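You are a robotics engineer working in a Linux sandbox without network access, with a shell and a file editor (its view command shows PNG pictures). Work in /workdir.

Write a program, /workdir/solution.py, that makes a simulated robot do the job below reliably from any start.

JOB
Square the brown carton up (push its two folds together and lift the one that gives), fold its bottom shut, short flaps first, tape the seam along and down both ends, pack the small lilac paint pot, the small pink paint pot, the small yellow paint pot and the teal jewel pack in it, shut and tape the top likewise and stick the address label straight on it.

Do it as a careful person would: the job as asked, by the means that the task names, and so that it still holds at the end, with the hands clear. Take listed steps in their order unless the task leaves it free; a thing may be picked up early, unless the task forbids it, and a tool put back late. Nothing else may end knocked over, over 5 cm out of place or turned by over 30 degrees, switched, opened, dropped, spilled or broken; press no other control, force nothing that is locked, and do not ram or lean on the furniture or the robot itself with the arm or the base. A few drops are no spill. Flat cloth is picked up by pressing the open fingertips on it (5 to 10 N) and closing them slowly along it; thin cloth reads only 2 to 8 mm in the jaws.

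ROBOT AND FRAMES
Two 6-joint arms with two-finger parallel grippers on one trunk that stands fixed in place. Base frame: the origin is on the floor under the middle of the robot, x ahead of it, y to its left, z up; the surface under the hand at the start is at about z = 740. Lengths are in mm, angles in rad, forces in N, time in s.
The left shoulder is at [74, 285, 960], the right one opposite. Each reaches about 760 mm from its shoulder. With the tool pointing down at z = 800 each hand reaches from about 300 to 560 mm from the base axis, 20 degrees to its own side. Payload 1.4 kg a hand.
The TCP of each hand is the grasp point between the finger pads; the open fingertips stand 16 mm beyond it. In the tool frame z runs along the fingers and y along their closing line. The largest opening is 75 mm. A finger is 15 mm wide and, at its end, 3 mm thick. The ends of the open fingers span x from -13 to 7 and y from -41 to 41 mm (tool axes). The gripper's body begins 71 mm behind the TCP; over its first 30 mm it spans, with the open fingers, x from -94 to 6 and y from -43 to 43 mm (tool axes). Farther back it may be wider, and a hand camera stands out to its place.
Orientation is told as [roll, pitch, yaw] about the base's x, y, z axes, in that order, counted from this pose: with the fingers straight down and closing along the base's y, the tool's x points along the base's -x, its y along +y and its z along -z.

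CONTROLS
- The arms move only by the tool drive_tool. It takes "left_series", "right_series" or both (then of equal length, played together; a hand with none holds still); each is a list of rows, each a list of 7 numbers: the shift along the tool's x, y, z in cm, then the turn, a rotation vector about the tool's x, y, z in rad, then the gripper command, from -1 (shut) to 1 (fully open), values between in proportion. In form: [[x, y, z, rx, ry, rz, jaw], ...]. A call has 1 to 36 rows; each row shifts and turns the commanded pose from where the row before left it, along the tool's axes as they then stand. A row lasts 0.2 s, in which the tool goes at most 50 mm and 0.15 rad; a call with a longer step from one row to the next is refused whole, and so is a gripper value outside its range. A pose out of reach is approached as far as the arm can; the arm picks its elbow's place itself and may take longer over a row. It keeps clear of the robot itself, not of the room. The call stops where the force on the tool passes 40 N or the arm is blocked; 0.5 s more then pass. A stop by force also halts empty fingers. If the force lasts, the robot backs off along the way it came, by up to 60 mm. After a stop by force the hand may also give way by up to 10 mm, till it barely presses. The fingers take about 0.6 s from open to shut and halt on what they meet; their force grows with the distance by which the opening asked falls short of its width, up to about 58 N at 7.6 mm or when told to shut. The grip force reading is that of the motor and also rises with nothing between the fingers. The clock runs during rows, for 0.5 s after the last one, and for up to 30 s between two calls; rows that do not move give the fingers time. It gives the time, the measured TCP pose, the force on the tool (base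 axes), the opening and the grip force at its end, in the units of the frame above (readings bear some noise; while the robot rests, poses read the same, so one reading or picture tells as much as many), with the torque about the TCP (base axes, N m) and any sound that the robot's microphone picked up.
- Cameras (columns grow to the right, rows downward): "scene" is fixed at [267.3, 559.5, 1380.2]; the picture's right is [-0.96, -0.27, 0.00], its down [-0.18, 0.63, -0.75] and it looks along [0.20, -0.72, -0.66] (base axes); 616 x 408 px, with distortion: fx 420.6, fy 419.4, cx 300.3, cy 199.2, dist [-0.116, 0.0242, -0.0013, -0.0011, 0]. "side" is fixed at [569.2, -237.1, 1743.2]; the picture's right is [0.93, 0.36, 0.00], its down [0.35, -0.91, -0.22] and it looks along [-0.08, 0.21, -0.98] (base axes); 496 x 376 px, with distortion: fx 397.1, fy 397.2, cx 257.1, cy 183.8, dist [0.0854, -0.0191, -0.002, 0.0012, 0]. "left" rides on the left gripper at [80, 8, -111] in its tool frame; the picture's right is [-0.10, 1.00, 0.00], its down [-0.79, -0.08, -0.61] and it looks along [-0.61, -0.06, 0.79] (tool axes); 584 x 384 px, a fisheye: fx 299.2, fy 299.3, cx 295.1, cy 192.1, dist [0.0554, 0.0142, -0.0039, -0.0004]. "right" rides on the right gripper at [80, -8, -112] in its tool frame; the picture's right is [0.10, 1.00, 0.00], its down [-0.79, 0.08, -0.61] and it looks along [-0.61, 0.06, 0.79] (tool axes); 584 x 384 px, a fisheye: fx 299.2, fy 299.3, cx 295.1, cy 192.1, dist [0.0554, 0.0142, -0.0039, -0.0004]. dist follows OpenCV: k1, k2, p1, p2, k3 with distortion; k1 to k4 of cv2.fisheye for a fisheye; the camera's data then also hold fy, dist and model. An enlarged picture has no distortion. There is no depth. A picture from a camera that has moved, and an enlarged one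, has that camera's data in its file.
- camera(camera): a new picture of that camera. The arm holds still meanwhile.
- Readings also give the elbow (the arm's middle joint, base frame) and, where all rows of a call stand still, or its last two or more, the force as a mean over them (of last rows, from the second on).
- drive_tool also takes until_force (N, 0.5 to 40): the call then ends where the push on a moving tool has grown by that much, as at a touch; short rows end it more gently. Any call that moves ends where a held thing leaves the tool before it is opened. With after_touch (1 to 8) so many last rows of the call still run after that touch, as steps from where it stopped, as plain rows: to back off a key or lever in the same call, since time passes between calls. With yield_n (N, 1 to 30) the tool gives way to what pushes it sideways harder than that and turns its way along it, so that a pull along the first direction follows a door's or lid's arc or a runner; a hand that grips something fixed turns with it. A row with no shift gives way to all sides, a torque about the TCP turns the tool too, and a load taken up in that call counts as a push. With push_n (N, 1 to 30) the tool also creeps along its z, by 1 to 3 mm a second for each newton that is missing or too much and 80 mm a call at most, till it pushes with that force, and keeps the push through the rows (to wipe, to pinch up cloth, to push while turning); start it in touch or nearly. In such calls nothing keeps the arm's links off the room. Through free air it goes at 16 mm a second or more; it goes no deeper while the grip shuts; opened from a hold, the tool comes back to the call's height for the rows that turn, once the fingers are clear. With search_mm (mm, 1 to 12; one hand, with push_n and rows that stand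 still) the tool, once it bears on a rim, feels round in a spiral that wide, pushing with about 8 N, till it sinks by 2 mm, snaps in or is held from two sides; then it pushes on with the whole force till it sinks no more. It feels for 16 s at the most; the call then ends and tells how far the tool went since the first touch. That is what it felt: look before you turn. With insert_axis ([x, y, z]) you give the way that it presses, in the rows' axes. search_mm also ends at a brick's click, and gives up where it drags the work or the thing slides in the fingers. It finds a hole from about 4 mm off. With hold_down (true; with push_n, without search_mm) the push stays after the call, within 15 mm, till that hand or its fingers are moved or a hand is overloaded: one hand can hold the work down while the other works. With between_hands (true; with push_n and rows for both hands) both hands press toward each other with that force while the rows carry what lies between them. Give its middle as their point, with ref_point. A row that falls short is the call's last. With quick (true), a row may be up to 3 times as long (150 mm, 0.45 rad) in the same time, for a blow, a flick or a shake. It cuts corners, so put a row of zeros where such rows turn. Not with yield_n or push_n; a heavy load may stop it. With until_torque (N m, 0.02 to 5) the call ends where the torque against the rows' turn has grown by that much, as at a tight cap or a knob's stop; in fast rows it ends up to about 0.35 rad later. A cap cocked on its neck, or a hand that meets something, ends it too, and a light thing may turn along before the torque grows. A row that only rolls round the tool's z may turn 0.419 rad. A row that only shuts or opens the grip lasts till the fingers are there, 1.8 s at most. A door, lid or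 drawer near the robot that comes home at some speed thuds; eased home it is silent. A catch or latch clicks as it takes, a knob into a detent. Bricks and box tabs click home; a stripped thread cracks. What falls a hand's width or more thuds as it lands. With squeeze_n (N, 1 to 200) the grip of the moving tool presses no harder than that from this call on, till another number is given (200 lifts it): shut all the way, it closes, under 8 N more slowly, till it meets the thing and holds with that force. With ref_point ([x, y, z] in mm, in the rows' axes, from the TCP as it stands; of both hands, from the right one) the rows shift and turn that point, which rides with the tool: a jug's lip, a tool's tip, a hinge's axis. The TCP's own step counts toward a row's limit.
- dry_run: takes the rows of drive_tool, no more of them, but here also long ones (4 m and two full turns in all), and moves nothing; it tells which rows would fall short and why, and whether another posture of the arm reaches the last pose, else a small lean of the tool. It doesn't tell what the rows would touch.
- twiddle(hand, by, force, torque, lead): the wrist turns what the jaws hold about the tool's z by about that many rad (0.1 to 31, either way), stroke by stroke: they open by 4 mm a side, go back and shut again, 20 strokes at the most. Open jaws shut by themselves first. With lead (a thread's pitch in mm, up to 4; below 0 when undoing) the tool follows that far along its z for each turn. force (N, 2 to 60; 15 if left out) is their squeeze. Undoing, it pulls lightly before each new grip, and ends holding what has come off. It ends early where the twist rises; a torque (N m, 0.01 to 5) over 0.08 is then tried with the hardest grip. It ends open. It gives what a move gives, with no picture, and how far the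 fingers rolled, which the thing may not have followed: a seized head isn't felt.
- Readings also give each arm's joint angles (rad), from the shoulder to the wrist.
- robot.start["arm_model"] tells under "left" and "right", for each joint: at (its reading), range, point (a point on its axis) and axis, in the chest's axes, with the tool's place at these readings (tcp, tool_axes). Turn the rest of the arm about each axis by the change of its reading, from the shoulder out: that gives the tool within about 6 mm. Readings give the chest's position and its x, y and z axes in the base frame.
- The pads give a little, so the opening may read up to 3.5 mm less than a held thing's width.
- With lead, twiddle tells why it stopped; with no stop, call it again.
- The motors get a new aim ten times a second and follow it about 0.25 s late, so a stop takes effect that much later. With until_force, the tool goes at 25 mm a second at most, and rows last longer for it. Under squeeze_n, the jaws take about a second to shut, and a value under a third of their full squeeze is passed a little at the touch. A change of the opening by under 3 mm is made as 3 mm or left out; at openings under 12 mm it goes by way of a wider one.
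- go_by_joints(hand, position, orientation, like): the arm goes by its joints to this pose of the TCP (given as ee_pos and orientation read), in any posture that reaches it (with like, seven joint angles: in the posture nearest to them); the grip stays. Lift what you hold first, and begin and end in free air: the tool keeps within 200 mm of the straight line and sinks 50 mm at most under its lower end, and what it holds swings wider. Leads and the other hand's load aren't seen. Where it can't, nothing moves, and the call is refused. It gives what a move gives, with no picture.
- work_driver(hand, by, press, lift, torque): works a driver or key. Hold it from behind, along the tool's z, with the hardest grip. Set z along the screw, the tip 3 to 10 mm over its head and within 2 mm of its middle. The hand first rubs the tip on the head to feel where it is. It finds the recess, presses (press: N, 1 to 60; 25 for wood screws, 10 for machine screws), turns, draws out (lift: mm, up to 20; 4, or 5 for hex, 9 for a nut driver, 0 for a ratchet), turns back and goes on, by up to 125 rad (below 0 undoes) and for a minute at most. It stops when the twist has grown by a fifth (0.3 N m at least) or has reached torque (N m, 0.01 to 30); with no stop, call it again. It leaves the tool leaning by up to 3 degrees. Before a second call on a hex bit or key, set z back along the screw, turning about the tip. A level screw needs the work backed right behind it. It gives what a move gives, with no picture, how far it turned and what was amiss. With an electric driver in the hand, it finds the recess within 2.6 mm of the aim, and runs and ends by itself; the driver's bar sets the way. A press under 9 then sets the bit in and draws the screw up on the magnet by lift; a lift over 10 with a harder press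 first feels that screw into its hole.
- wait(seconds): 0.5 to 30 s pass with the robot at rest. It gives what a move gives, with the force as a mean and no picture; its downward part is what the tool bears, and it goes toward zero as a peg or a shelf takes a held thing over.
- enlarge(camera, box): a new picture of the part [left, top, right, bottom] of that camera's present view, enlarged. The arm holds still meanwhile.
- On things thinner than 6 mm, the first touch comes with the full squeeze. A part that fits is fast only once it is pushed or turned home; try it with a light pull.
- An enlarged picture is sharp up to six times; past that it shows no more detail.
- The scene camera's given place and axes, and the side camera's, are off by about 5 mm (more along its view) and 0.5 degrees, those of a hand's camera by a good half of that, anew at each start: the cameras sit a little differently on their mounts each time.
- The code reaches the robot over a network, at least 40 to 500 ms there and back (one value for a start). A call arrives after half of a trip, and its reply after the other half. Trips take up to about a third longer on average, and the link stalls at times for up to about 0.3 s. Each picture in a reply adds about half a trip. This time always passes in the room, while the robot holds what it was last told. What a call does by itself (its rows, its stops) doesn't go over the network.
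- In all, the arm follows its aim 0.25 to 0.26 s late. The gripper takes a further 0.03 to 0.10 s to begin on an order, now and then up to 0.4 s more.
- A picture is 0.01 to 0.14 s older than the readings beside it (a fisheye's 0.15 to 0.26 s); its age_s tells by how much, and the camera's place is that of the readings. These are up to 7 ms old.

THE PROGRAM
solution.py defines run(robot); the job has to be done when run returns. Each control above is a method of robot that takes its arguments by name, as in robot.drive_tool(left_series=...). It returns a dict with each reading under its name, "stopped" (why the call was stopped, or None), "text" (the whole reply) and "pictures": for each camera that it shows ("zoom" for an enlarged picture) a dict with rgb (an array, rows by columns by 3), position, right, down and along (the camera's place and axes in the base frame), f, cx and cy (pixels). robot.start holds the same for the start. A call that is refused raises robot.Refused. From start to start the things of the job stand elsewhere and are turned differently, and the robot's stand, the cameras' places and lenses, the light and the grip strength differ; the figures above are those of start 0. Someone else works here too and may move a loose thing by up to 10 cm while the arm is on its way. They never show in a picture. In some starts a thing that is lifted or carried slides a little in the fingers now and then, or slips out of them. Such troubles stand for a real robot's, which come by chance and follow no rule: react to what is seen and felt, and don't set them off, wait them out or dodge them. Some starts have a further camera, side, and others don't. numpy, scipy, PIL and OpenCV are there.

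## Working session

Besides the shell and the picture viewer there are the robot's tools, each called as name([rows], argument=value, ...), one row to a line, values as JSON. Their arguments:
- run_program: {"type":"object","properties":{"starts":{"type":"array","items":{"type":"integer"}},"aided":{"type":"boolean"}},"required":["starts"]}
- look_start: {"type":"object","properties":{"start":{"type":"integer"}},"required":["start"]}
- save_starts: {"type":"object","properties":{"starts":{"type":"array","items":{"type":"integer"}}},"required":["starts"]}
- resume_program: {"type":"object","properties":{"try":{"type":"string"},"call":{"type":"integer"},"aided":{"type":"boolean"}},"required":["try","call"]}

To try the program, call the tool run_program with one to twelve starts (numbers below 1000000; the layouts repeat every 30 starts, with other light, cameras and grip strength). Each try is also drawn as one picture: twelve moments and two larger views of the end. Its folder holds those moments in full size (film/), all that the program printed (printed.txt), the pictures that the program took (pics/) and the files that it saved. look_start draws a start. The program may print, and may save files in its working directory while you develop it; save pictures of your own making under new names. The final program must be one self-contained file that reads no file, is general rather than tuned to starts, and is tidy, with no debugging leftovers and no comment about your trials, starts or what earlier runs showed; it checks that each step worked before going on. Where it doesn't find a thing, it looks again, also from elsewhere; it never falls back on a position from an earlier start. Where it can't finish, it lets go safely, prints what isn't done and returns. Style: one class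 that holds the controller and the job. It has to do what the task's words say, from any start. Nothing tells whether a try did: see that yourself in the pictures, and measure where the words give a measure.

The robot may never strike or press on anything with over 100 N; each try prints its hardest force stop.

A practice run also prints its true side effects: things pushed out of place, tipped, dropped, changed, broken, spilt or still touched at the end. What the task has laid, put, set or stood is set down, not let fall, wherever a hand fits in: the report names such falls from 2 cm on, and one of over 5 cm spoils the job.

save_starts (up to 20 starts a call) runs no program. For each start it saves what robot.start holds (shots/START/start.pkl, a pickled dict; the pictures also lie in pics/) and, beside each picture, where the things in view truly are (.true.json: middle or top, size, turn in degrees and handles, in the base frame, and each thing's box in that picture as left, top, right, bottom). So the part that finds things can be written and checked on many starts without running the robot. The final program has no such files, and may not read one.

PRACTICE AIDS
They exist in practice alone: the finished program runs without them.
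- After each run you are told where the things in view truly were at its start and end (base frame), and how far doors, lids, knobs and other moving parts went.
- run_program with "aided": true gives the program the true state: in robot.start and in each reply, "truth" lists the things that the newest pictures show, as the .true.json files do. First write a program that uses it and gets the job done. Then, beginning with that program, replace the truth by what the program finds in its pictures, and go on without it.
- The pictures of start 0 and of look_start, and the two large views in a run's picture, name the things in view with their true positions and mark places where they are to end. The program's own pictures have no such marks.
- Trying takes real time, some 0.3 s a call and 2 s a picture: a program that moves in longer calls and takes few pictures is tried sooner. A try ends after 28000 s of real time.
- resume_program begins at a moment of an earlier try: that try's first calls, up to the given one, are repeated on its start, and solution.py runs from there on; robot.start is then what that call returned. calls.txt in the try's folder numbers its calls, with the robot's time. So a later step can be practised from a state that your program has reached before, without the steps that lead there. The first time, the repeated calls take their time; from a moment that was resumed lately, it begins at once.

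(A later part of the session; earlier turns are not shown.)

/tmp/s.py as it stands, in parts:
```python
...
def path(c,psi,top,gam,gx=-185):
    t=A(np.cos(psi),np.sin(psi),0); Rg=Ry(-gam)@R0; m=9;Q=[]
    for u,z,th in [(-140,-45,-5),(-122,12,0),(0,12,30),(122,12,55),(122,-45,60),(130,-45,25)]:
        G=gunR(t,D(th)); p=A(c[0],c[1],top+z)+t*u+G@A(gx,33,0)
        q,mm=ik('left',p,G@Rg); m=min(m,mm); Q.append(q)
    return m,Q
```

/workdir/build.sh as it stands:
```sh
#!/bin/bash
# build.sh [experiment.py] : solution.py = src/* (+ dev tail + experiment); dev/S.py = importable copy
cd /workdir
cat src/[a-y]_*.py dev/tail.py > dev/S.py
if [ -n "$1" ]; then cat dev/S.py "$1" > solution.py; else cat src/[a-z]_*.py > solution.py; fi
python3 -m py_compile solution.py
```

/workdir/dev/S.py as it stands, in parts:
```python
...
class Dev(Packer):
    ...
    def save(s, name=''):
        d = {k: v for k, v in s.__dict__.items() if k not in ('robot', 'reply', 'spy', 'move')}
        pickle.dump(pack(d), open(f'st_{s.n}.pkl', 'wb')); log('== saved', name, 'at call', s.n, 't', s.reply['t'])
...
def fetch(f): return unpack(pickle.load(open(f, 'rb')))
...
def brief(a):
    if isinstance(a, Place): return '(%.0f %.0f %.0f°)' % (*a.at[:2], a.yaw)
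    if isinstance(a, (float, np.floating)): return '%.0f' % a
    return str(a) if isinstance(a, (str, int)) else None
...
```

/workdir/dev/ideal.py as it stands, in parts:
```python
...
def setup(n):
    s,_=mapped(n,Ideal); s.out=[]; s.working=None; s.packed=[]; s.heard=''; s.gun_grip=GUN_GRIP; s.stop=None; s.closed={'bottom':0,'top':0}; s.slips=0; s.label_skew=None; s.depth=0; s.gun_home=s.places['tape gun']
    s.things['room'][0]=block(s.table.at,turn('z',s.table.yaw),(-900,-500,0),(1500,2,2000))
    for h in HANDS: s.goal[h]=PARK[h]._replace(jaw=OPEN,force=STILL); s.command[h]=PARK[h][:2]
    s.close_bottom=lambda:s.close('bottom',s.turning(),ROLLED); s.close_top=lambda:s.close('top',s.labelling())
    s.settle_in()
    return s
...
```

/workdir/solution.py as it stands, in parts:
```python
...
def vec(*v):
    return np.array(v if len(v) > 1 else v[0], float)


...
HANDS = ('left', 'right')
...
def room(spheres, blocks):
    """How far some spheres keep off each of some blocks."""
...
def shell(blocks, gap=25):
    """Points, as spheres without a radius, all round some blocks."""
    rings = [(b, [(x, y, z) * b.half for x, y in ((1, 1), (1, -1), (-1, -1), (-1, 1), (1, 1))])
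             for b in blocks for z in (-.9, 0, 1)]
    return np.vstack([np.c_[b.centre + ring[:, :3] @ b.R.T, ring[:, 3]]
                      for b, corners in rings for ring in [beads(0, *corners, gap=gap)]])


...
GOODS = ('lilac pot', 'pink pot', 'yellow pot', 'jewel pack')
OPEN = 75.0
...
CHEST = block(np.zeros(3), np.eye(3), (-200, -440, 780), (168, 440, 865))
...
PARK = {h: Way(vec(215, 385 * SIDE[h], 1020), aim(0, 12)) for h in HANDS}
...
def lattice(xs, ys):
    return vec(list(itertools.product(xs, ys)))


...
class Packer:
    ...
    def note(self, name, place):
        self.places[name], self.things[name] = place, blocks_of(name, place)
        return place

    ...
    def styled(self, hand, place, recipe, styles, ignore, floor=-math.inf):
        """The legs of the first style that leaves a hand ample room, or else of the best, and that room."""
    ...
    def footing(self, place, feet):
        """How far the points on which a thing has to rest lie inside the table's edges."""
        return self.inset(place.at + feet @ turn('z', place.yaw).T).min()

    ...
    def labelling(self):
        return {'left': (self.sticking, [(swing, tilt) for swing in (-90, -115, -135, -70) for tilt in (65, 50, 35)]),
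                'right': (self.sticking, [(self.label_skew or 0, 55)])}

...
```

```bash
cd /workdir; cat src/i_fold.py; cat dev/ideal.py; cat v/t15b.py
```

```text
    # ------------------------------------------------------------ moving the carton and folding its flaps

    @staticmethod
    def pinches(out, ahead):
        """Tool axes for a fingertip on a wall that faces out, the handiest first. Its back edge would slip."""
        styles = itertools.product(range(-90, 91, 10), (0, 25, -25, 40, -40, 50, -50, 65, -65), range(-15, 91, 15))
        styles = sorted(styles, key=lambda style: abs(style[0]) + abs(style[1]) + abs(style[2] - 30))
        return [R for swing, sideways, tilt in styles for R in [lean(ahead + swing, sideways, tilt)] if out @ R[:, 0] < -.08 and beside(R, out)]

    def sliding(self, hand, end, out, R):
        now = self.places['carton']
        way = touch(out * (113.5, 78.5, 0) + UP * min(now.shape[0] - 28, 840), R, -out, -4.5 * out)
        ways, away = towed(way, now, end, .4 + .2 * len(self.packed)), turn('z', end.yaw - now.yaw) @ out
        return ([shifted(way, 45 * out + 15 * UP, force=STILL)], [shifted(way, 12 * out, force=STILL)], [way], ways,
                [shifted(ways[-1], gap * away, force=STILL) for gap in (0, 40)])

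    def stage(self, station):
        """How far toward a place the carton can be slid with one pinch, and the task of doing so."""
        now, best, least = self.places['carton'], None, -15
        for share in vec(1, .8, .65, .5, .35, .2) * min(1, 60 / abs(station.yaw - now.yaw + 1e-6)):
            end = now._replace(at=now.at + (station.at - now.at) * share, yaw=now.yaw + (station.yaw - now.yaw) * share)
            yaw = (now.yaw + end.yaw) / 2
            for wall in sorted(range(-180, 181, 90), key=lambda wall: abs(wall + yaw - 90))[:2]:
                task = {h: (self.sliding, [(end, out, R) for R in self.pinches(out, bearing((now.at + end.at) / 2 - BASE[h]) - yaw)])
                        for h in HANDS for out in [SIDE[h] * heading(wall)]}
                value = self.rehearse('carton', now, [task], GOODS, least + 3)[0]
                if value > least + 3:
                    best, least = (share, end, task), value
                if least > 6:
                    return best
        if best is None:
            raise Trouble('the hands cannot get at the carton')
        return best

    def bring(self, station):
        """Pinch the carton between a fingertip of each hand and slide it to its place, in stages if need be."""
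        for _ in range(5):
            share, end, task = self.stage(station)
            self.clear_for('carton', task)
            plan = self.approach('carton', task)
            self.follow(plan, 1, step=15)
            self.settle(*HANDS, tries=1)
            self.follow(plan, 2, step=4, hold=2)
            self.follow(plan, 3, step=9, swing=.05, hold=2)
            self.follow(plan, 4, step=12)
            self.note('carton', end)
            self.locate('carton')
            if share == 1:
                return

    def usual(self, at, yaw):
        """A place for the carton, by default where both arms work, moved to the right where the tape gun has little room."""
        at = WORK + self.inward[:2] if at is None else at
        return Place(vec(*at, 0) - vec(0, .35, 0) * max(145 - self.inset(vec(400, 300, 0)), 0), yaw)

    def set_up(self, yaw, swings, tasks, at=None, overhang=15, sweep=()):
        """Have the carton stand where some tasks can be done."""
        feet = np.c_[lattice((overhang - 114, 114 - overhang), (overhang - 79, 79 - overhang)), np.zeros(4)]
        self.position('carton', self.bring, self.usual(at, yaw), swings, tasks, feet, sweep)

    def expect(self, short=None, long=None):
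        """Note the angle at which the short or the long flaps should now stand."""
        place = self.places['carton']
        flaps = [old if new is None else new for old, new in zip(place.shape[2:], (long, short) * 2)]
        self.note('carton', place._replace(shape=(*place.shape[:2], *flaps)))

    def read_flaps(self, *angles):
        """See at which of some angles each long flap stands."""
        views, place = self.pictures_of(self.middle('carton')), self.places['carton']
        starts = [place._replace(shape=(*place.shape[:2], right, 90, left, 90)) for right in angles for left in angles]
        self.note('carton', max((fit(views, standing_carton, start, (6, *KINDS['carton'].spread)) for start in starts),
                                key=lambda place: place.match))

    def tucking(self, hand, swing, level):
        """A fingertip takes a short flap over and on down, so that it springs back no higher than level.

        It starts out level: on its back edge it would slip, and let the tube fold up.
        """
        side, rim = SIDE[hand], self.places['carton'].shape[0]

        def push(angle, force=0, gap=0, tilt=level):
            out, on = hinged(vec(-side, 0, 0), angle)
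            R = aim(90 + 90 * side + swing * np.interp(angle, (20, 70), (1, .3)),
                    np.interp(angle, (0, 18, 35, 60, 90, 120, 150), (tilt, tilt - 11, tilt - 29, 56, 50, 32, 15)))
            return touch(vec(111.8 * side, 0, rim - 4) + 60 * out - (2 + gap) * on, R, on, force * on)

        return ([shifted(push(0, gap=40), 15 * UP)], [push(0, gap=10)], [push(0, 2), push(18, 4), push(35, 5)],
                [push(a, 5) for a in (55, 75, 90, 105, 120, 135, 150)],
                [push(a) for a in (135, 120, 105, 90, 60)] + [shifted(push(0, gap=25, tilt=50), 30 * UP)])

    def lag(self, plan, leg):
        """How far a hand has stayed behind at the end of a leg, in the direction in which it pushes."""
        return max((legs[leg][-1].p - self.pose(h)[0]) @ unit(legs[leg][-1].force) for h, legs in plan.items())

    def fold_shorts(self):
        """Fold both short flaps in together; long flaps that lean into their way are first drawn apart.

        A flap that meets the goods before it is right down is held there till its crease has set.
        """
        task = {h: (self.tucking, [(swing * SIDE[h], level) for level in (96, 91) for swing in (12, 18, 24)]) for h in HANDS}
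        blocked = False
        for _ in range(4):
            if blocked or max(self.places['carton'].shape[2::2]) > 4.5:
                self.spread()
            self.set_up(90, (0, -5, 5, -10, 10, 15), [task])
            plan = self.approach('carton', task)
            self.follow(plan, 1, step=15)
            self.settle(*HANDS, tries=1)
            blocked = self.follow(plan, 2, step=8, hold=2) or self.lag(plan, 2) > 15
            if blocked:
                self.move(**{h: legs[1] + legs[0] for h, legs in plan.items()}, step=12)
                self.inspect('carton')
                continue
            folded = not self.follow(plan, 3, step=8, hold=10) and self.lag(plan, 3) < 22
            if folded and self.lag(plan, 3) > 8:
                self.call('wait', seconds=30)
            self.follow(plan, 4, step=14)
            self.expect(short=90)
            self.locate('carton')
            if folded:
                return
        raise Trouble('the short flaps do not go down')

    def edging(self, hand, angles, azimuth, tilt):
        """Level fingers bear on a long flap's edge and draw it through some angles."""
        side, shape = SIDE[hand], self.places['carton'].shape
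        rim, now = shape[0], np.clip(shape[3 + side], 0, 50)

        def edge(angle):
            out, on = hinged(vec(0, -side, 0), angle)
            R = aim(azimuth, np.interp(angle, (68, 90), (tilt, 78)))
            point = vec(15 * side, 77 * side, rim) + FLAP * out - on * np.interp(angle, (0, 30), (0, 1.7))
            draw = 7.5 * np.clip((angle - now) / (8 + .6 * now), -.5, 1)
            return Way(point - R @ vec(7, 0, 3), R, 0, on * draw - out * np.interp(angle, (0, 20, 70), (11, 9, 0)))

        first, last, clear = edge(now), edge(angles[-1]), np.interp(angles[-1], (0, 90), (35, 75))
        return ([shifted(first, 48 * UP, force=STILL)], [shifted(first, 9 * UP, force=STILL)], [first],
                [edge(max(angle, now) if angle > 0 else angle) for angle in angles],
                [shifted(last, shift, force=STILL) for shift in (20 * UP, clear * UP, vec(0, 70 * side, clear + 20))])

    def drawing(self, *angles):
        return {h: (self.edging, [(angles, azimuth, tilt) for tilt in (92, 86) for azimuth in azimuths])
                for h, azimuths in zip(HANDS, ((-90, -78, -102, -66), (66, 59, 53)))}

    def draw_longs(self, task):
        """Draw both long flaps together; returns by how much each hand has stayed too high.

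        A hand that sinks past its flap's edge comes up again and reaches farther in.
        """
        plan, across = self.approach('carton', task), heading(self.places['carton'].yaw + 90)
        for last in (False, False, True):
            self.follow(plan, 1, step=15, hold=1)
            self.settle(*HANDS)
            self.follow(plan, 2, hold=1)
            missed = [h for h in HANDS if self.pose(h)[0][2] < self.goal[h].p[2] - 18]
            if last or not missed:
                break
            self.move(**{h: [shifted(legs[1][0], 8 * SIDE[h] * across * (h in missed)), legs[0][0]] for h, legs in plan.items()}, step=12)
            for h in missed:
                plan[h] = [[shifted(way, -8 * SIDE[h] * across) for way in leg] for leg in plan[h]]
        self.follow(plan, 3, step=6, hold=10)
        above = vec([self.pose(h)[0][2] - plan[h][3][-1].p[2] for h in HANDS])
        self.follow(plan, 4, step=14)
        return above

    def spread(self):
        task = self.drawing(-5, -10, -14)
        self.set_up(28, range(-12, 19, 6), [task])
        self.draw_longs(task)
        self.expect(long=-5)
        self.inspect('carton')

    def fold_longs(self, later, sweep):
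        """Crease both long flaps shut together; they spring back about half way."""
        task = self.drawing(8, 16, 26, 38, 50, 62, 76, 90)
        for _ in range(3):
            self.set_up(28, range(-12, 19, 6), [task, *later], sweep=sweep)
            above = self.draw_longs(task)
            if -9 < above.min() and above.max() < 27:
                self.expect(long=47)
                return self.inspect('carton')
            self.read_flaps(47, 5)
            self.inspect('carton')
        raise Trouble('the long flaps do not fold')

"""python3 ../dev/ideal.py [layouts] [-v] : the whole job with an ideal robot; reports reach and clearance problems"""
from see1 import *
import see1, io
def _fit(views,model,place,spread,reach=None):
    f=sys._getframe(1).f_code.co_name
    return place._replace(match=0 if f=='label_on_feeder' else 1-.01*(len(place.shape)==6 and (place.shape[2]==5)+(place.shape[4]==5))-(len(place.shape)==2 and place.shape[0]!=0)*.1)
import S as SS
SS.fit=_fit; SS.bottom_is_up=lambda *a: False
class Ideal(Dev):
    verbose=None; t=0
    def call(s,control,**k):
        s.t+=k.get('seconds',.3); s.reply=dict(s.reply,t=s.t); return s.reply
    def pose(s,h): return s.goal[h][:2]
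    def width(s,h): return s.goal[h].jaw or (43 if sys._getframe(1).f_code.co_name in('take','holds') else 21.8)
    def look(s,n): return make_view(n,s.robot.start['pictures'][n])
    def track(s,v,name): return s.places[name]._replace(doubt=None)
    def settle(s,*h,**k): s.t+=1.2
    def save(s,name=''): pass
    def play(s,plans,**k):
        st=[f.name for f in traceback.extract_stack() if f.filename.endswith('S.py') and f.name not in('move','g','_follow','follow','swing_to','attempt')]
        leg=[f.frame.f_locals['leg'] for f in __import__('inspect').stack(0) if f.function=='_follow']
        free='travel' in st or 'convey' in st; worst={}
        for steps in zip(*plans.values()):
            for h,(c,w,b) in zip(plans,steps): s.command[h],s.goal[h],s.bias[h]=c,w,b
            for h,(c,w,b) in zip(plans,steps):
                q,m=s.solve(h,w); names=['table','chest','shoulder','arm']+[n for n,bs in s.things.items() for _ in bs]; g=s.gaps(h,q,Way(),() if free else ('table',))
                qc=inverse(h,*c)[0]; cb=body(chain(h,qc),w.jaw); o=HANDS[h=='left']; ob=body(chain(o,inverse(o,*s.command[o])[0]),s.goal[o].jaw)
                for n,v in list(zip(names,g))+[('margin',100*m+2),('cmdchest',clearance(cb,CHEST).min()+8),('cmdarm',(spatial.distance.cdist(cb[:,:3],ob[:,:3])-cb[:,3:]-ob[:,3]).min())]:
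                    if v<0 and (free or n not in (s.working,'blank','carton') and not(n=='table' and s.cargo[h] is not None)) and v<worst.get((h,n),0): worst[h,n]=v
        worst={k:v for k,v in worst.items() if v<{'blank':-8,'arm':-29}.get(k[1],-3) or k[1] in('margin','cmdarm','cmdchest')}
        if worst: s.out.append(f' !{[n for n in st if n not in ("travel","approach","position")][-1]}{leg or ""} '+' '.join(f'{h[0]}:{n}{v:.0f}' for (h,n),v in worst.items()))
        s.t+=.2*len(next(iter(plans.values())))+.8; s.heard+='rip'+'snap'*(getattr(s,'stop',None) is not None and tuple(s.stop[:3:2])==(132,25)); s.reply=dict(s.reply,t=s.t)
    def approach(s,name,*a,**k): s.working=name; return super().approach(name,*a,**k)
    def choose_station(s,name,*a,**k):
        t=time.process_time(); r=Packer.choose_station(s,name,*a,**k); f=[x.name for x in traceback.extract_stack() if x.name not in('g','position','set_up','choose_station')][-1]
        v=s.rehearse(name,r[0],a[2],GOODS)[0]
        if r[0] is not s.places[name] or v<8 or time.process_time()-t>4: s.out.append(f'{f[-5:]}{brief(r[0])}{min(v,14):.0f}'+('' if r[1] is r[0] else ' via'+brief(r[1]))+('' if r[0] is not s.places[name] else ' stay')+(f' cpu{time.process_time()-t:.0f}' if time.process_time()-t>4 else ''))
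        return r
    def stage(s,st):
        r=Packer.stage(s,st); s.out.append('%.1f'%r[0]) if r[0]<1 else 0; return r
    def tell_apart(s,st):
        s.forget('blank' if 'blank' in st else 'upended carton'); s.note('carton',st['carton']); [s.watch(h,s.middle('carton'),400) for h in HANDS]; return 'carton'
    def draw_in(s,name):
        p=s.places[name]; h0={h:s.goal[h].p for h in HANDS}; s.legs=None; super().draw_in(name); s.note(name,p._replace(at=p.at+s.drawn*(1,1,0))); s.out.append('drawn '+name+brief(p)+brief(s.places[name]))
    def follow(s,plan,leg,*a,**k):
        for l in plan.values():
            if len(l)==5 and len(l[3])==3: s.drawn=l[3][-1].p-l[2][0].p
        return super().follow(plan,leg,*a,**k)
    def feel_gun(s): s.hold_gun(vec(-199,33.7,759.5),aim(180,3)); return True
    def relocate(s,name,*a): p=s.places[name]; r=super().relocate(name,*a); s.out.append('reloc '+name.split()[0]+'(%d %d>%d %d)'%(*p.at[:2],*s.places[name].at[:2])); return r
STEPS=[('erect',),('close_bottom',),('flip',),('pack',),('close_top',),('stick_label',),('return_gun',)]
def setup(n):
    s,_=mapped(n,Ideal); s.out=[]; s.working=None; s.packed=[]; s.heard=''; s.gun_grip=GUN_GRIP; s.stop=None; s.closed={'bottom':0,'top':0}; s.slips=0; s.label_skew=None; s.depth=0; s.gun_home=s.places['tape gun']
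    s.things['room'][0]=block(s.table.at,turn('z',s.table.yaw),(-900,-500,0),(1500,2,2000))
    for h in HANDS: s.goal[h]=PARK[h]._replace(jaw=OPEN,force=STILL); s.command[h]=PARK[h][:2]
    s.close_bottom=lambda:s.close('bottom',s.turning(),ROLLED); s.close_top=lambda:s.close('top',s.labelling())
    s.settle_in()
    return s
def job(n):
    s=setup(n); t0=time.process_time()
    for step in STEPS:
        try: getattr(s,step[0])(*step[1:])
        except Exception as e:
            s.out.append(f'FAILED {step[0]} {e!r} '+str([(f.name,f.lineno) for f in traceback.extract_tb(e.__traceback__) if f.name!='g'][-4:])); break
    return f'== {n}: sim {s.t:.0f} cpu {time.process_time()-t0:.0f}: '+'; '.join(k for k,_ in itertools.groupby(s.out)).replace(';   !','\n   !')
if __name__=='__main__':
    ns=[int(a) for a in sys.argv[1:] if a.isdigit()] or LAYS
    for r in pmap(job,ns): print(r)
import sys; sys.path.insert(0,'../dev')
from ideal import *
s=setup(15); s.__dict__.update(fetch('s15_label.pkl'))
for x,y,yaw,skew in ((412,205,40,-22),(412,205,40,-33),(460,150,25,-22),(460,150,10,-22),(460,150,10,-33),(480,130,0,-22)):
    p=s.note('carton',s.places['carton']._replace(at=vec(x,y,0),yaw=yaw)); s.label_skew=skew; s.goal['right']=PARK['right']._replace(jaw=OPEN)
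    legs,v=s.styled('left',p,*s.labelling()['left'],['carton']); s.goal['left']=legs[1][-1]; o=f'{x},{y},{yaw},{skew} porter {min(v,14):.0f}:'
    for sw in (30,50,70,90,115,135):
        o+=f' {sw}:'+'/'.join('%.0f'%min(s.styled('right',p,s.sticking,[(sw,t)],['carton'])[1],14) for t in (65,50,35))
    print(o)
```

```bash
cd /workdir; ./build.sh; cp v/final_121.py solution.py; cd v; export OMP_NUM_THREADS=1; cat > t15c.py <<'E'
import sys; sys.path.insert(0,'../dev')
from ideal import *
s=setup(15); s.__dict__.update(fetch('s15_label.pkl'))
print({k:brief(p) for k,p in s.places.items()}, brief(s.table))
for h in HANDS: s.goal[h]=PARK[h]._replace(jaw=OPEN)
ign=('label','table',*HANDS)
for sw in (-55,-44,-33,-22,-11,0,11,22):
    print(sw,[ '%.0f'%s.styled('left',s.places['label'],s.peeling,[(sw,t)],ign+('carton',))[1] for t in (65,55,75,48)])
feet = np.c_[lattice((15 - 114, 114 - 15), (15 - 79, 79 - 15)), np.zeros(4)]
res=[]
for x in range(380,600,30):
  for y in range(40,260,30):
    for yaw in range(-40,70,15):
        p=s.note('carton',s.places['carton']._replace(at=vec(x,y,0),yaw=yaw))
        f=s.footing(p,feet)
        if f<0: continue
        fx=[CHEST] + [b for o, bl in s.things.items() if o not in ('carton', *GOODS) for b in bl]
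        if room(shell(s.things['carton']),fx).min()<0: continue
        hv=s.styled('right',p,*s.labelling()['right'],('carton','table',*HANDS),-8)[1]
        if hv<=-8: continue
        for sw in (0,-11,-22,-33,-44):
            v=s.styled('left',s.places['label'],s.peeling,[(sw,t) for t in (65,55,48)],ign,-8)[1]
            if v<=-8: continue
            w=s.styled('left',p,s.sticking,[(sw,55)],('carton','table',*HANDS),-8)[1]
            res.append((min(f,hv,v,w),x,y,yaw,sw,f,hv,v,w))
for r in sorted(res,reverse=True)[:25]: print(' '.join('%.0f'%a for a in r))
E
time python3 t15c.py
```

```text
{'label': '(651 275 60°)', 'lilac pot': '(520 540 47°)', 'pink pot': '(440 460 20°)', 'yellow pot': '(380 640 73°)', 'jewel pack': '(600 460 -163°)', 'card': '(651 604 52°)', 'carton': '(412 205 40°)', 'tape gun': '(304 715 112°)'} (591 -116 45°)
-55 ['44', '59', '26', '60']
-44 ['60', '60', '45', '60']
-33 ['60', '60', '50', '60']
-22 ['59', '55', '47', '42']
-11 ['24', '5', '32', '-107']
0 ['-135', '-149', '-126', '-159']
11 ['-200', '-205', '-207', '-211']
22 ['-257', '-257', '-265', '-259']
5 530 40 -25 -22 5 16 9 43
5 530 40 -25 -33 5 16 10 32
5 530 40 -25 -44 5 16 11 15
5 410 160 -25 -11 5 50 5 5
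4 410 190 20 -11 4 18 5 31
4 410 190 5 -11 4 44 5 7
2 440 220 -10 -11 15 23 2 3
2 440 250 -10 -11 20 2 5 5
2 440 190 -25 -11 14 46 2 5
2 530 40 -40 -22 9 50 6 2
2 500 70 -25 -33 5 50 2 23
1 380 190 35 -11 1 3 5 44
1 380 190 35 -22 1 3 14 26
1 530 40 -10 -22 1 37 5 48
1 530 40 -10 -33 1 37 9 44
1 530 40 -10 -44 1 37 12 44
1 410 220 -10 -22 11 21 14 1
1 410 160 -10 -11 1 50 5 1
1 410 190 -25 -11 9 50 5 1
1 380 220 20 -11 4 18 5 1
0 500 70 -25 -44 5 50 2 0
0 500 70 -25 -22 5 50 0 37
0 500 70 -10 -44 1 30 0 31
0 410 220 5 -11 9 24 5 0
-3 440 190 -10 -11 11 19 -3 3
real	0m9.318s
user	0m9.254s
sys	0m0.048s
```

look_start(start=15)

```text
t: 0.0
left_ee_pos: [301.6, 428.1, 953.7]
left_orientation: [-0.007, -0.003, 0.009]
left_ft_force: [-0.6, -0.5, -0.7]
left_torque: [0.0, -0.02, 0.0]
left_width: 75.1
left_grasp_force: 0.0
left_joint angles: [-0.428, 0.161, 0.0, 1.756, 1.225, 1.562, -0.417]
left_elbow: [117.1, 326.1, 1221.0]
right_ee_pos: [265.5, 45.6, 956.1]
right_orientation: [0.01, 0.007, 0.016]
right_ft_force: [0.0, -0.6, -0.4]
right_torque: [-0.03, -0.02, 0.0]
right_width: 75.1
right_grasp_force: 0.2
right_joint angles: [0.941, 0.625, 0.0, 1.098, 1.414, 1.56, 0.925]
right_elbow: [163.0, -159.0, 1174.1]
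chest position: [-0.1, -0.1, 959.9]
chest axes: [[1.0, 0.0, 0.0], [0.0, 1.0, 0.0], [0.0, 0.0, 1.0]]
pictures: runs/122_start15/pics/000_scene.png, runs/122_start15/pics/000_right.png, runs/122_start15/pics/000_left.png, runs/122_start15/pics/000_side.png
```

```bash
cd /workdir; python3 -c "
from PIL import Image
a=Image.open('runs/122_start15/pics/000_scene.png').convert('RGB');b=Image.open('runs/122_start15/pics/000_side.png').convert('RGB')
print(a.size,b.size)
W=a.width+b.width;c=Image.new('RGB',(W,max(a.height,b.height)));c.paste(a,(0,0));c.paste(b,(a.width,0));c=c.resize((int(W*1.3),int(c.height*1.3)));c.save('v/a.png')"; cat src/g_goods.py
```

```text
(616, 408) (496, 376)
    # ------------------------------------------------------------ the goods
    # One hand, the porter, handles the goods and the label.

    def lead(self, ways, **options):
        return self.move(**{self.porter: ways}, **options)

    @staticmethod
    def grasping(hand, name, azimuth, tilt, sideways=0):
        R = lean(azimuth, sideways, tilt)
        way = Way(UP * 773, R, 64, STILL)
        if name == 'jewel pack':
            skew = wrap(azimuth, 180)
            way = Way(UP * (758 + abs(sideways) / 2) - 9 * heading(azimuth - skew), R, min(66 + abs(skew) / 2, OPEN), STILL)
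        above = shifted(way, UP * 55 - R[:, 2] * 15)
        return [above], [shifted(way, UP * 30)], [way], [shifted(way, UP * 22, jaw=0)]

    def grasps(self, name, place, neat=False):
        """The styles in which to take a thing, first those that suit its packing; neat ones are steep and square to its faces."""
        ahead = bearing(place.at - BASE[self.porter]) - place.yaw
        if name == 'jewel pack':
            skews, leans = ((0, 180), [0]) if neat else ((0, 15, -15, 30, -30, 180), (0, 12, -12))
            styles = itertools.product([ahead - wrap(ahead, 180) + skew for skew in skews], range(-24, 61, 8), leans)
            cost = lambda azimuth, tilt, sideways: abs(tilt - 14) + 1.5 * abs(wrap(azimuth, 180)) + 1.5 * abs(sideways)
        else:
            styles = itertools.product([ahead + d for d in range(-75, 76, 15)], range(-18, 65, 6), (0, 15, -15))
            cost = lambda azimuth, tilt, sideways: abs(tilt - 16) + .15 * abs(azimuth - ahead) + 5 * abs(sideways)
        return [(name, *style) for style in sorted(styles, key=lambda style: cost(*style)) if style[1] <= STEEP or not neat]

    @staticmethod
    def dragging(hand, top, shift, R):
        """A fingertip presses on a thing's top, behind its middle, and draws it along."""
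        way = touch(top * UP - 9 * unit(shift), R, -UP)
        drawn = [shifted(way, shift * share, force=2 * unit(shift) - 3 * UP) for share in (.05, .5, 1)]
        return ([shifted(way, 45 * UP + shift / 3)], [shifted(way, 12 * UP)], [way._replace(force=-3 * UP)], drawn,
                [shifted(way, shift), shifted(way, shift + 15 * UP), shifted(way, 1.3 * shift + 45 * UP)])

    def draw_in(self, name):
        """Drag one of the goods that the porter cannot grasp to where it does better."""
        place, top = self.places[name], 2 * self.middle(name)[2] - TABLE
        others = [b for other, parts in self.things.items() if other != name for b in parts]
        best, most, before = None, -8, self.access(name)
        for shift in np.c_[np.vstack([ring(70, count=14), ring(45, count=9)]), np.zeros(23)]:
            end = place._replace(at=place.at + turn('z', place.yaw) @ shift)
            gap = min(room(shell(sum(self.on_the_way(name, place, end)[1:], [])), others).min() + 5, self.inset(end.at) - 30)
            after = self.access(name, place=end) if gap > 0 else before
            if after < before + 6:
                continue
            for h in HANDS:
                ahead, lack = bearing(place.at - BASE[h]) - place.yaw, min(AMPLE - min(after, AMPLE), 20) / 4
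                task = {h: (self.dragging, [(top, shift, aim(ahead + d, tilt, roll))
                                            for tilt in (40, 57, 66, 75) for roll in (0, 60, -60, 90, -90) for d in (0, 15, -15)])}
                value = min(AMPLE, gap, self.rehearse(name, place, [task], floor=most + lack)[0]) - lack
                if value > most + .1:
                    best, most = task, value
        if best is None:
            raise Trouble(f'the {name} is out of reach')
        plan = self.approach(name, best)
        self.follow(plan, 1, step=12)
        self.settle(*plan)
        self.follow(plan, 2, step=4, hold=2)
        self.follow(plan, 3, step=5, hold=2)
        self.follow(plan, 4, step=10)

    def take(self, name, depth=0):
        """Pick up one of the goods."""
        for _ in range(6):
            self.stand_by(OTHER[self.porter])
            self.watch(self.porter, self.middle(name), 230)
            place = self.locate(name, [self.porter])
            if self.access(name) < -4:
                self.draw_in(name)
                continue
            task = {self.porter: (self.grasping, self.grasps(name, place, neat=self.access(name, neat=True) >= 5))}
            if depth < 2:
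                self.clear_for(name, task, depth + 1)
            plan = self.approach(name, task)
            self.follow(plan, 1, step=15)
            self.settle(self.porter)
            self.follow(plan, 2, step=8)
            self.settle(self.porter, tries=1)
            self.relieve(self.porter)
            self.grip(self.porter, 0, squeeze_n=14)
            place, (p, R) = self.places[name], self.pose(self.porter)
            if 36 < self.width(self.porter) < 52:
                if name == 'jewel pack':
                    place = place._replace(yaw=place.yaw + wrap(bearing(R[:, 1]) - 90 - place.yaw, 180))
                place = place._replace(at=place.at - R[:, 1] * (1, 1, 0) * ((self.middle(name) - p) @ R[:, 1]))
                self.hold = hold_of(name, place, (p, R))
                self.held, self.cargo[self.porter] = (name, R.T @ turn('z', place.yaw)), self.hold[1]
                self.things.pop(name)
                self.follow(plan, 3, step=8, hold=2)
                if self.holds(name):
                    return
            else:
                self.grip(self.porter, plan[self.porter][0][0].jaw)
                self.follow(plan, 0, step=15)
        raise Trouble(f'the {name} does not come up')

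    def relieve(self, hand):
        """Let a hand that has met the table early stop pressing on it, so that its fingers can move."""
        short = self.pose(hand)[0][2] - self.goal[hand].p[2]
        if short > 3:
            self.move(**{hand: shifted(self.goal[hand], (short + 1) * UP)}, hold=1)

    def holds(self, name):
        """Whether the porter still has it; if not, it is taken to lie under the hand."""
        if self.width(self.porter) > 30:
            return True
        self.held = self.cargo[self.porter] = None
        self.lead(shifted(self.goal[self.porter], UP * 50, jaw=OPEN))
        self.note(name, self.places[name]._replace(at=self.goal[self.porter].p * (1, 1, 0)))
        return False

    def let_go(self):
        self.grip(self.porter, 56)
        self.held = self.cargo[self.porter] = None

    def free_spots(self, name, passed, blocks, toward):
        """Places for one of the goods, out of the way of some spheres and blocks, each after its cost."""
        spots = MAP[::5, ::5].reshape(-1, 3)
        reach = norm((spots - BASE[self.porter])[:, :2])
        spots = spots[(self.inset(spots) > 42) & (reach > 200) & (reach < 620)]
        probes = np.c_[spots + UP * 760, np.full(len(spots), 42 if name == 'jewel pack' else 24)]
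        others = [CHEST] + [b for other, parts in self.things.items() if other != name for b in parts]
        gap = np.min([clearance(probes, b) for b in others + blocks], 0)
        low = passed[passed[:, 2] - passed[:, 3] < 800]
        if len(low):
            gap = np.minimum(gap, (spatial.distance.cdist(probes[:, :2], low[:, :2]) - low[:, 3]).min(1) - probes[:, 3])
        reach = norm((spots - BASE[self.porter])[:, :2])
        cost = (4 * np.maximum(55 - gap, 0) + 2 * np.maximum(reach - 440, 0) + 2 * np.maximum(290 - reach, 0)
                + 3 * np.maximum(270 - norm(spots - vec(*WORK, 0) - self.inward), 0) + .2 * norm(spots - toward))
        return [(cost[k], spots[k]) for k in np.argsort(cost) if gap[k] > 15][:60]

    def setting(self, name, passed, blocks):
        """The legs by which the porter sets what it holds down at the best free spot."""
        old, R, best, least = self.places[name].at, self.pose(self.porter)[1], None, math.inf
        for (cost, spot), swing in itertools.product(self.free_spots(name, passed, blocks, old) + [(900, old)], (0, 30, -30, 60, -60)):
            G = turn('z', bearing(spot - BASE[self.porter]) + 90 - bearing(R[:, 1]) + swing) @ R
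            way = Way(spot + UP * TABLE - G @ self.hold[0], G, 0, STILL, NOTHING)
            ways = shifted(way, UP * 55), shifted(way, UP * 14), shifted(way, UP * 1.5), shifted(way, UP * 50, jaw=56)
            floor = AMPLE - (least - cost) / 20
            with self.reserving(blocks):
                value = min(AMPLE, self.ease(self.porter, [ways[0], ways[1]._replace(jaw=56), ways[3]], ('table', *HANDS), floor))
            if value > floor:
                best, least = [[way] for way in ways], cost + 20 * (AMPLE - value)
        return best

    def set_down(self, passed=NOTHING, blocks=()):
        """Set what the porter holds down at a free spot; False if it is lost on the way."""
        name, axes = self.held
        plan = {self.porter: self.setting(name, passed, list(blocks))}
        if not self.convey(name, plan[self.porter][0][0]):
            return False
        self.follow(plan, 1, step=12)
        self.settle(self.porter, tries=1)
        self.follow(plan, 2, step=5)
        p, R = self.pose(self.porter)
        self.let_go()
        self.note(name, Place((p + R @ self.hold[0]) * (1, 1, 0), bearing(R @ axes[:, 0])))
        self.follow(plan, 3, step=15)
        return True

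    def relocate(self, name, passed, blocks, depth=0):
        """Set one of the goods down elsewhere, within easy reach."""
        for _ in range(3):
            self.take(name, depth)
            if self.set_down(passed, blocks):
                return
        raise Trouble(f'the {name} keeps slipping')

    def convey(self, name, way):
        """Carry what the porter holds to a pose; False if it is lost on the way."""
        inward = unit((BASE[self.porter] - self.goal[self.porter].p) * (1, 1, 0))
        lifts = [shifted(self.goal[self.porter], UP * 35 + inward * back) for back in (0, 15, 30, -15)]
        self.lead(max(lifts, key=lambda lift: min(5, self.ease(self.porter, [lift], ['table']))), step=12)
        for via in self.route(self.porter, way):
            for _ in range(3):
                if not self.holds(name):
                    return False
                if not self.lead(via, step=30, by_joints=True):
                    break
        return self.holds(name)

    @contextlib.contextmanager
    def reserving(self, blocks):
        self.things['reserved'] = blocks
        try:
            yield
        finally:
            del self.things['reserved']

    def access(self, name, neat=False, place=None):
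        """The room that there is to take one of the goods."""
        place = place or self.places[name]
        return self.rehearse(name, place, [{self.porter: (self.grasping, self.grasps(name, place, neat))}], (*GOODS, 'blank'))[0]

    def gather(self):
        """While the blank lies flat, move those of the goods that would be hard to get at beside the standing carton."""
        packing = self.usual(PACKING['right'] + (0, 1.6 * self.table.yaw), 50 - self.table.yaw / 2)
        places = packing if self.porter == 'right' else self.usual(PACKING['left'], -10), self.usual(WORK + self.inward[:2] + (25, 0), 25)
        blocks = [block(place.at, turn('z', place.yaw), (-120, -85, TABLE), (120, 85, 920)) for place in places]
        for name in sorted(GOODS, key=lambda name: norm(self.middle(name) - BASE[self.porter])):
            with self.reserving(blocks):
                later = self.access(name)
            if later < min(self.access(name) - 3, 9) or name in self.in_the_way(NOTHING, blocks):
                self.relocate(name, NOTHING, blocks)

    def make_room(self, passed, blocks, depth=0, spare=None):
        for name in self.in_the_way(passed, blocks):
            if name != spare:
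                self.relocate(name, passed, blocks, depth)

    def clear_for(self, name, task, depth=0):
        if self.rehearse(name, self.places[name], [task])[0] < 3:
            self.make_room(self.rehearse(name, self.places[name], [task], GOODS)[1], [], depth, spare=name)

    def position(self, name, mover, ideal, swings, tasks, feet, sweep=()):
        """Clear a place at which some tasks can be done, and have the mover bring a thing there."""
        for bonus in (70, 100, 130, 160, 200, 250, 300, 300):
            station, stop = self.choose_station(name, ideal, swings, tasks, feet, sweep, bonus)
            way = self.on_the_way(name, self.places[name], stop, (), 9) + self.on_the_way(name, stop, station, sweep, 9)
            self.make_room(self.rehearse(name, station, tasks, GOODS)[1], sum(way, []))
            if station is self.places[name]:
                return
            mover(stop)
```

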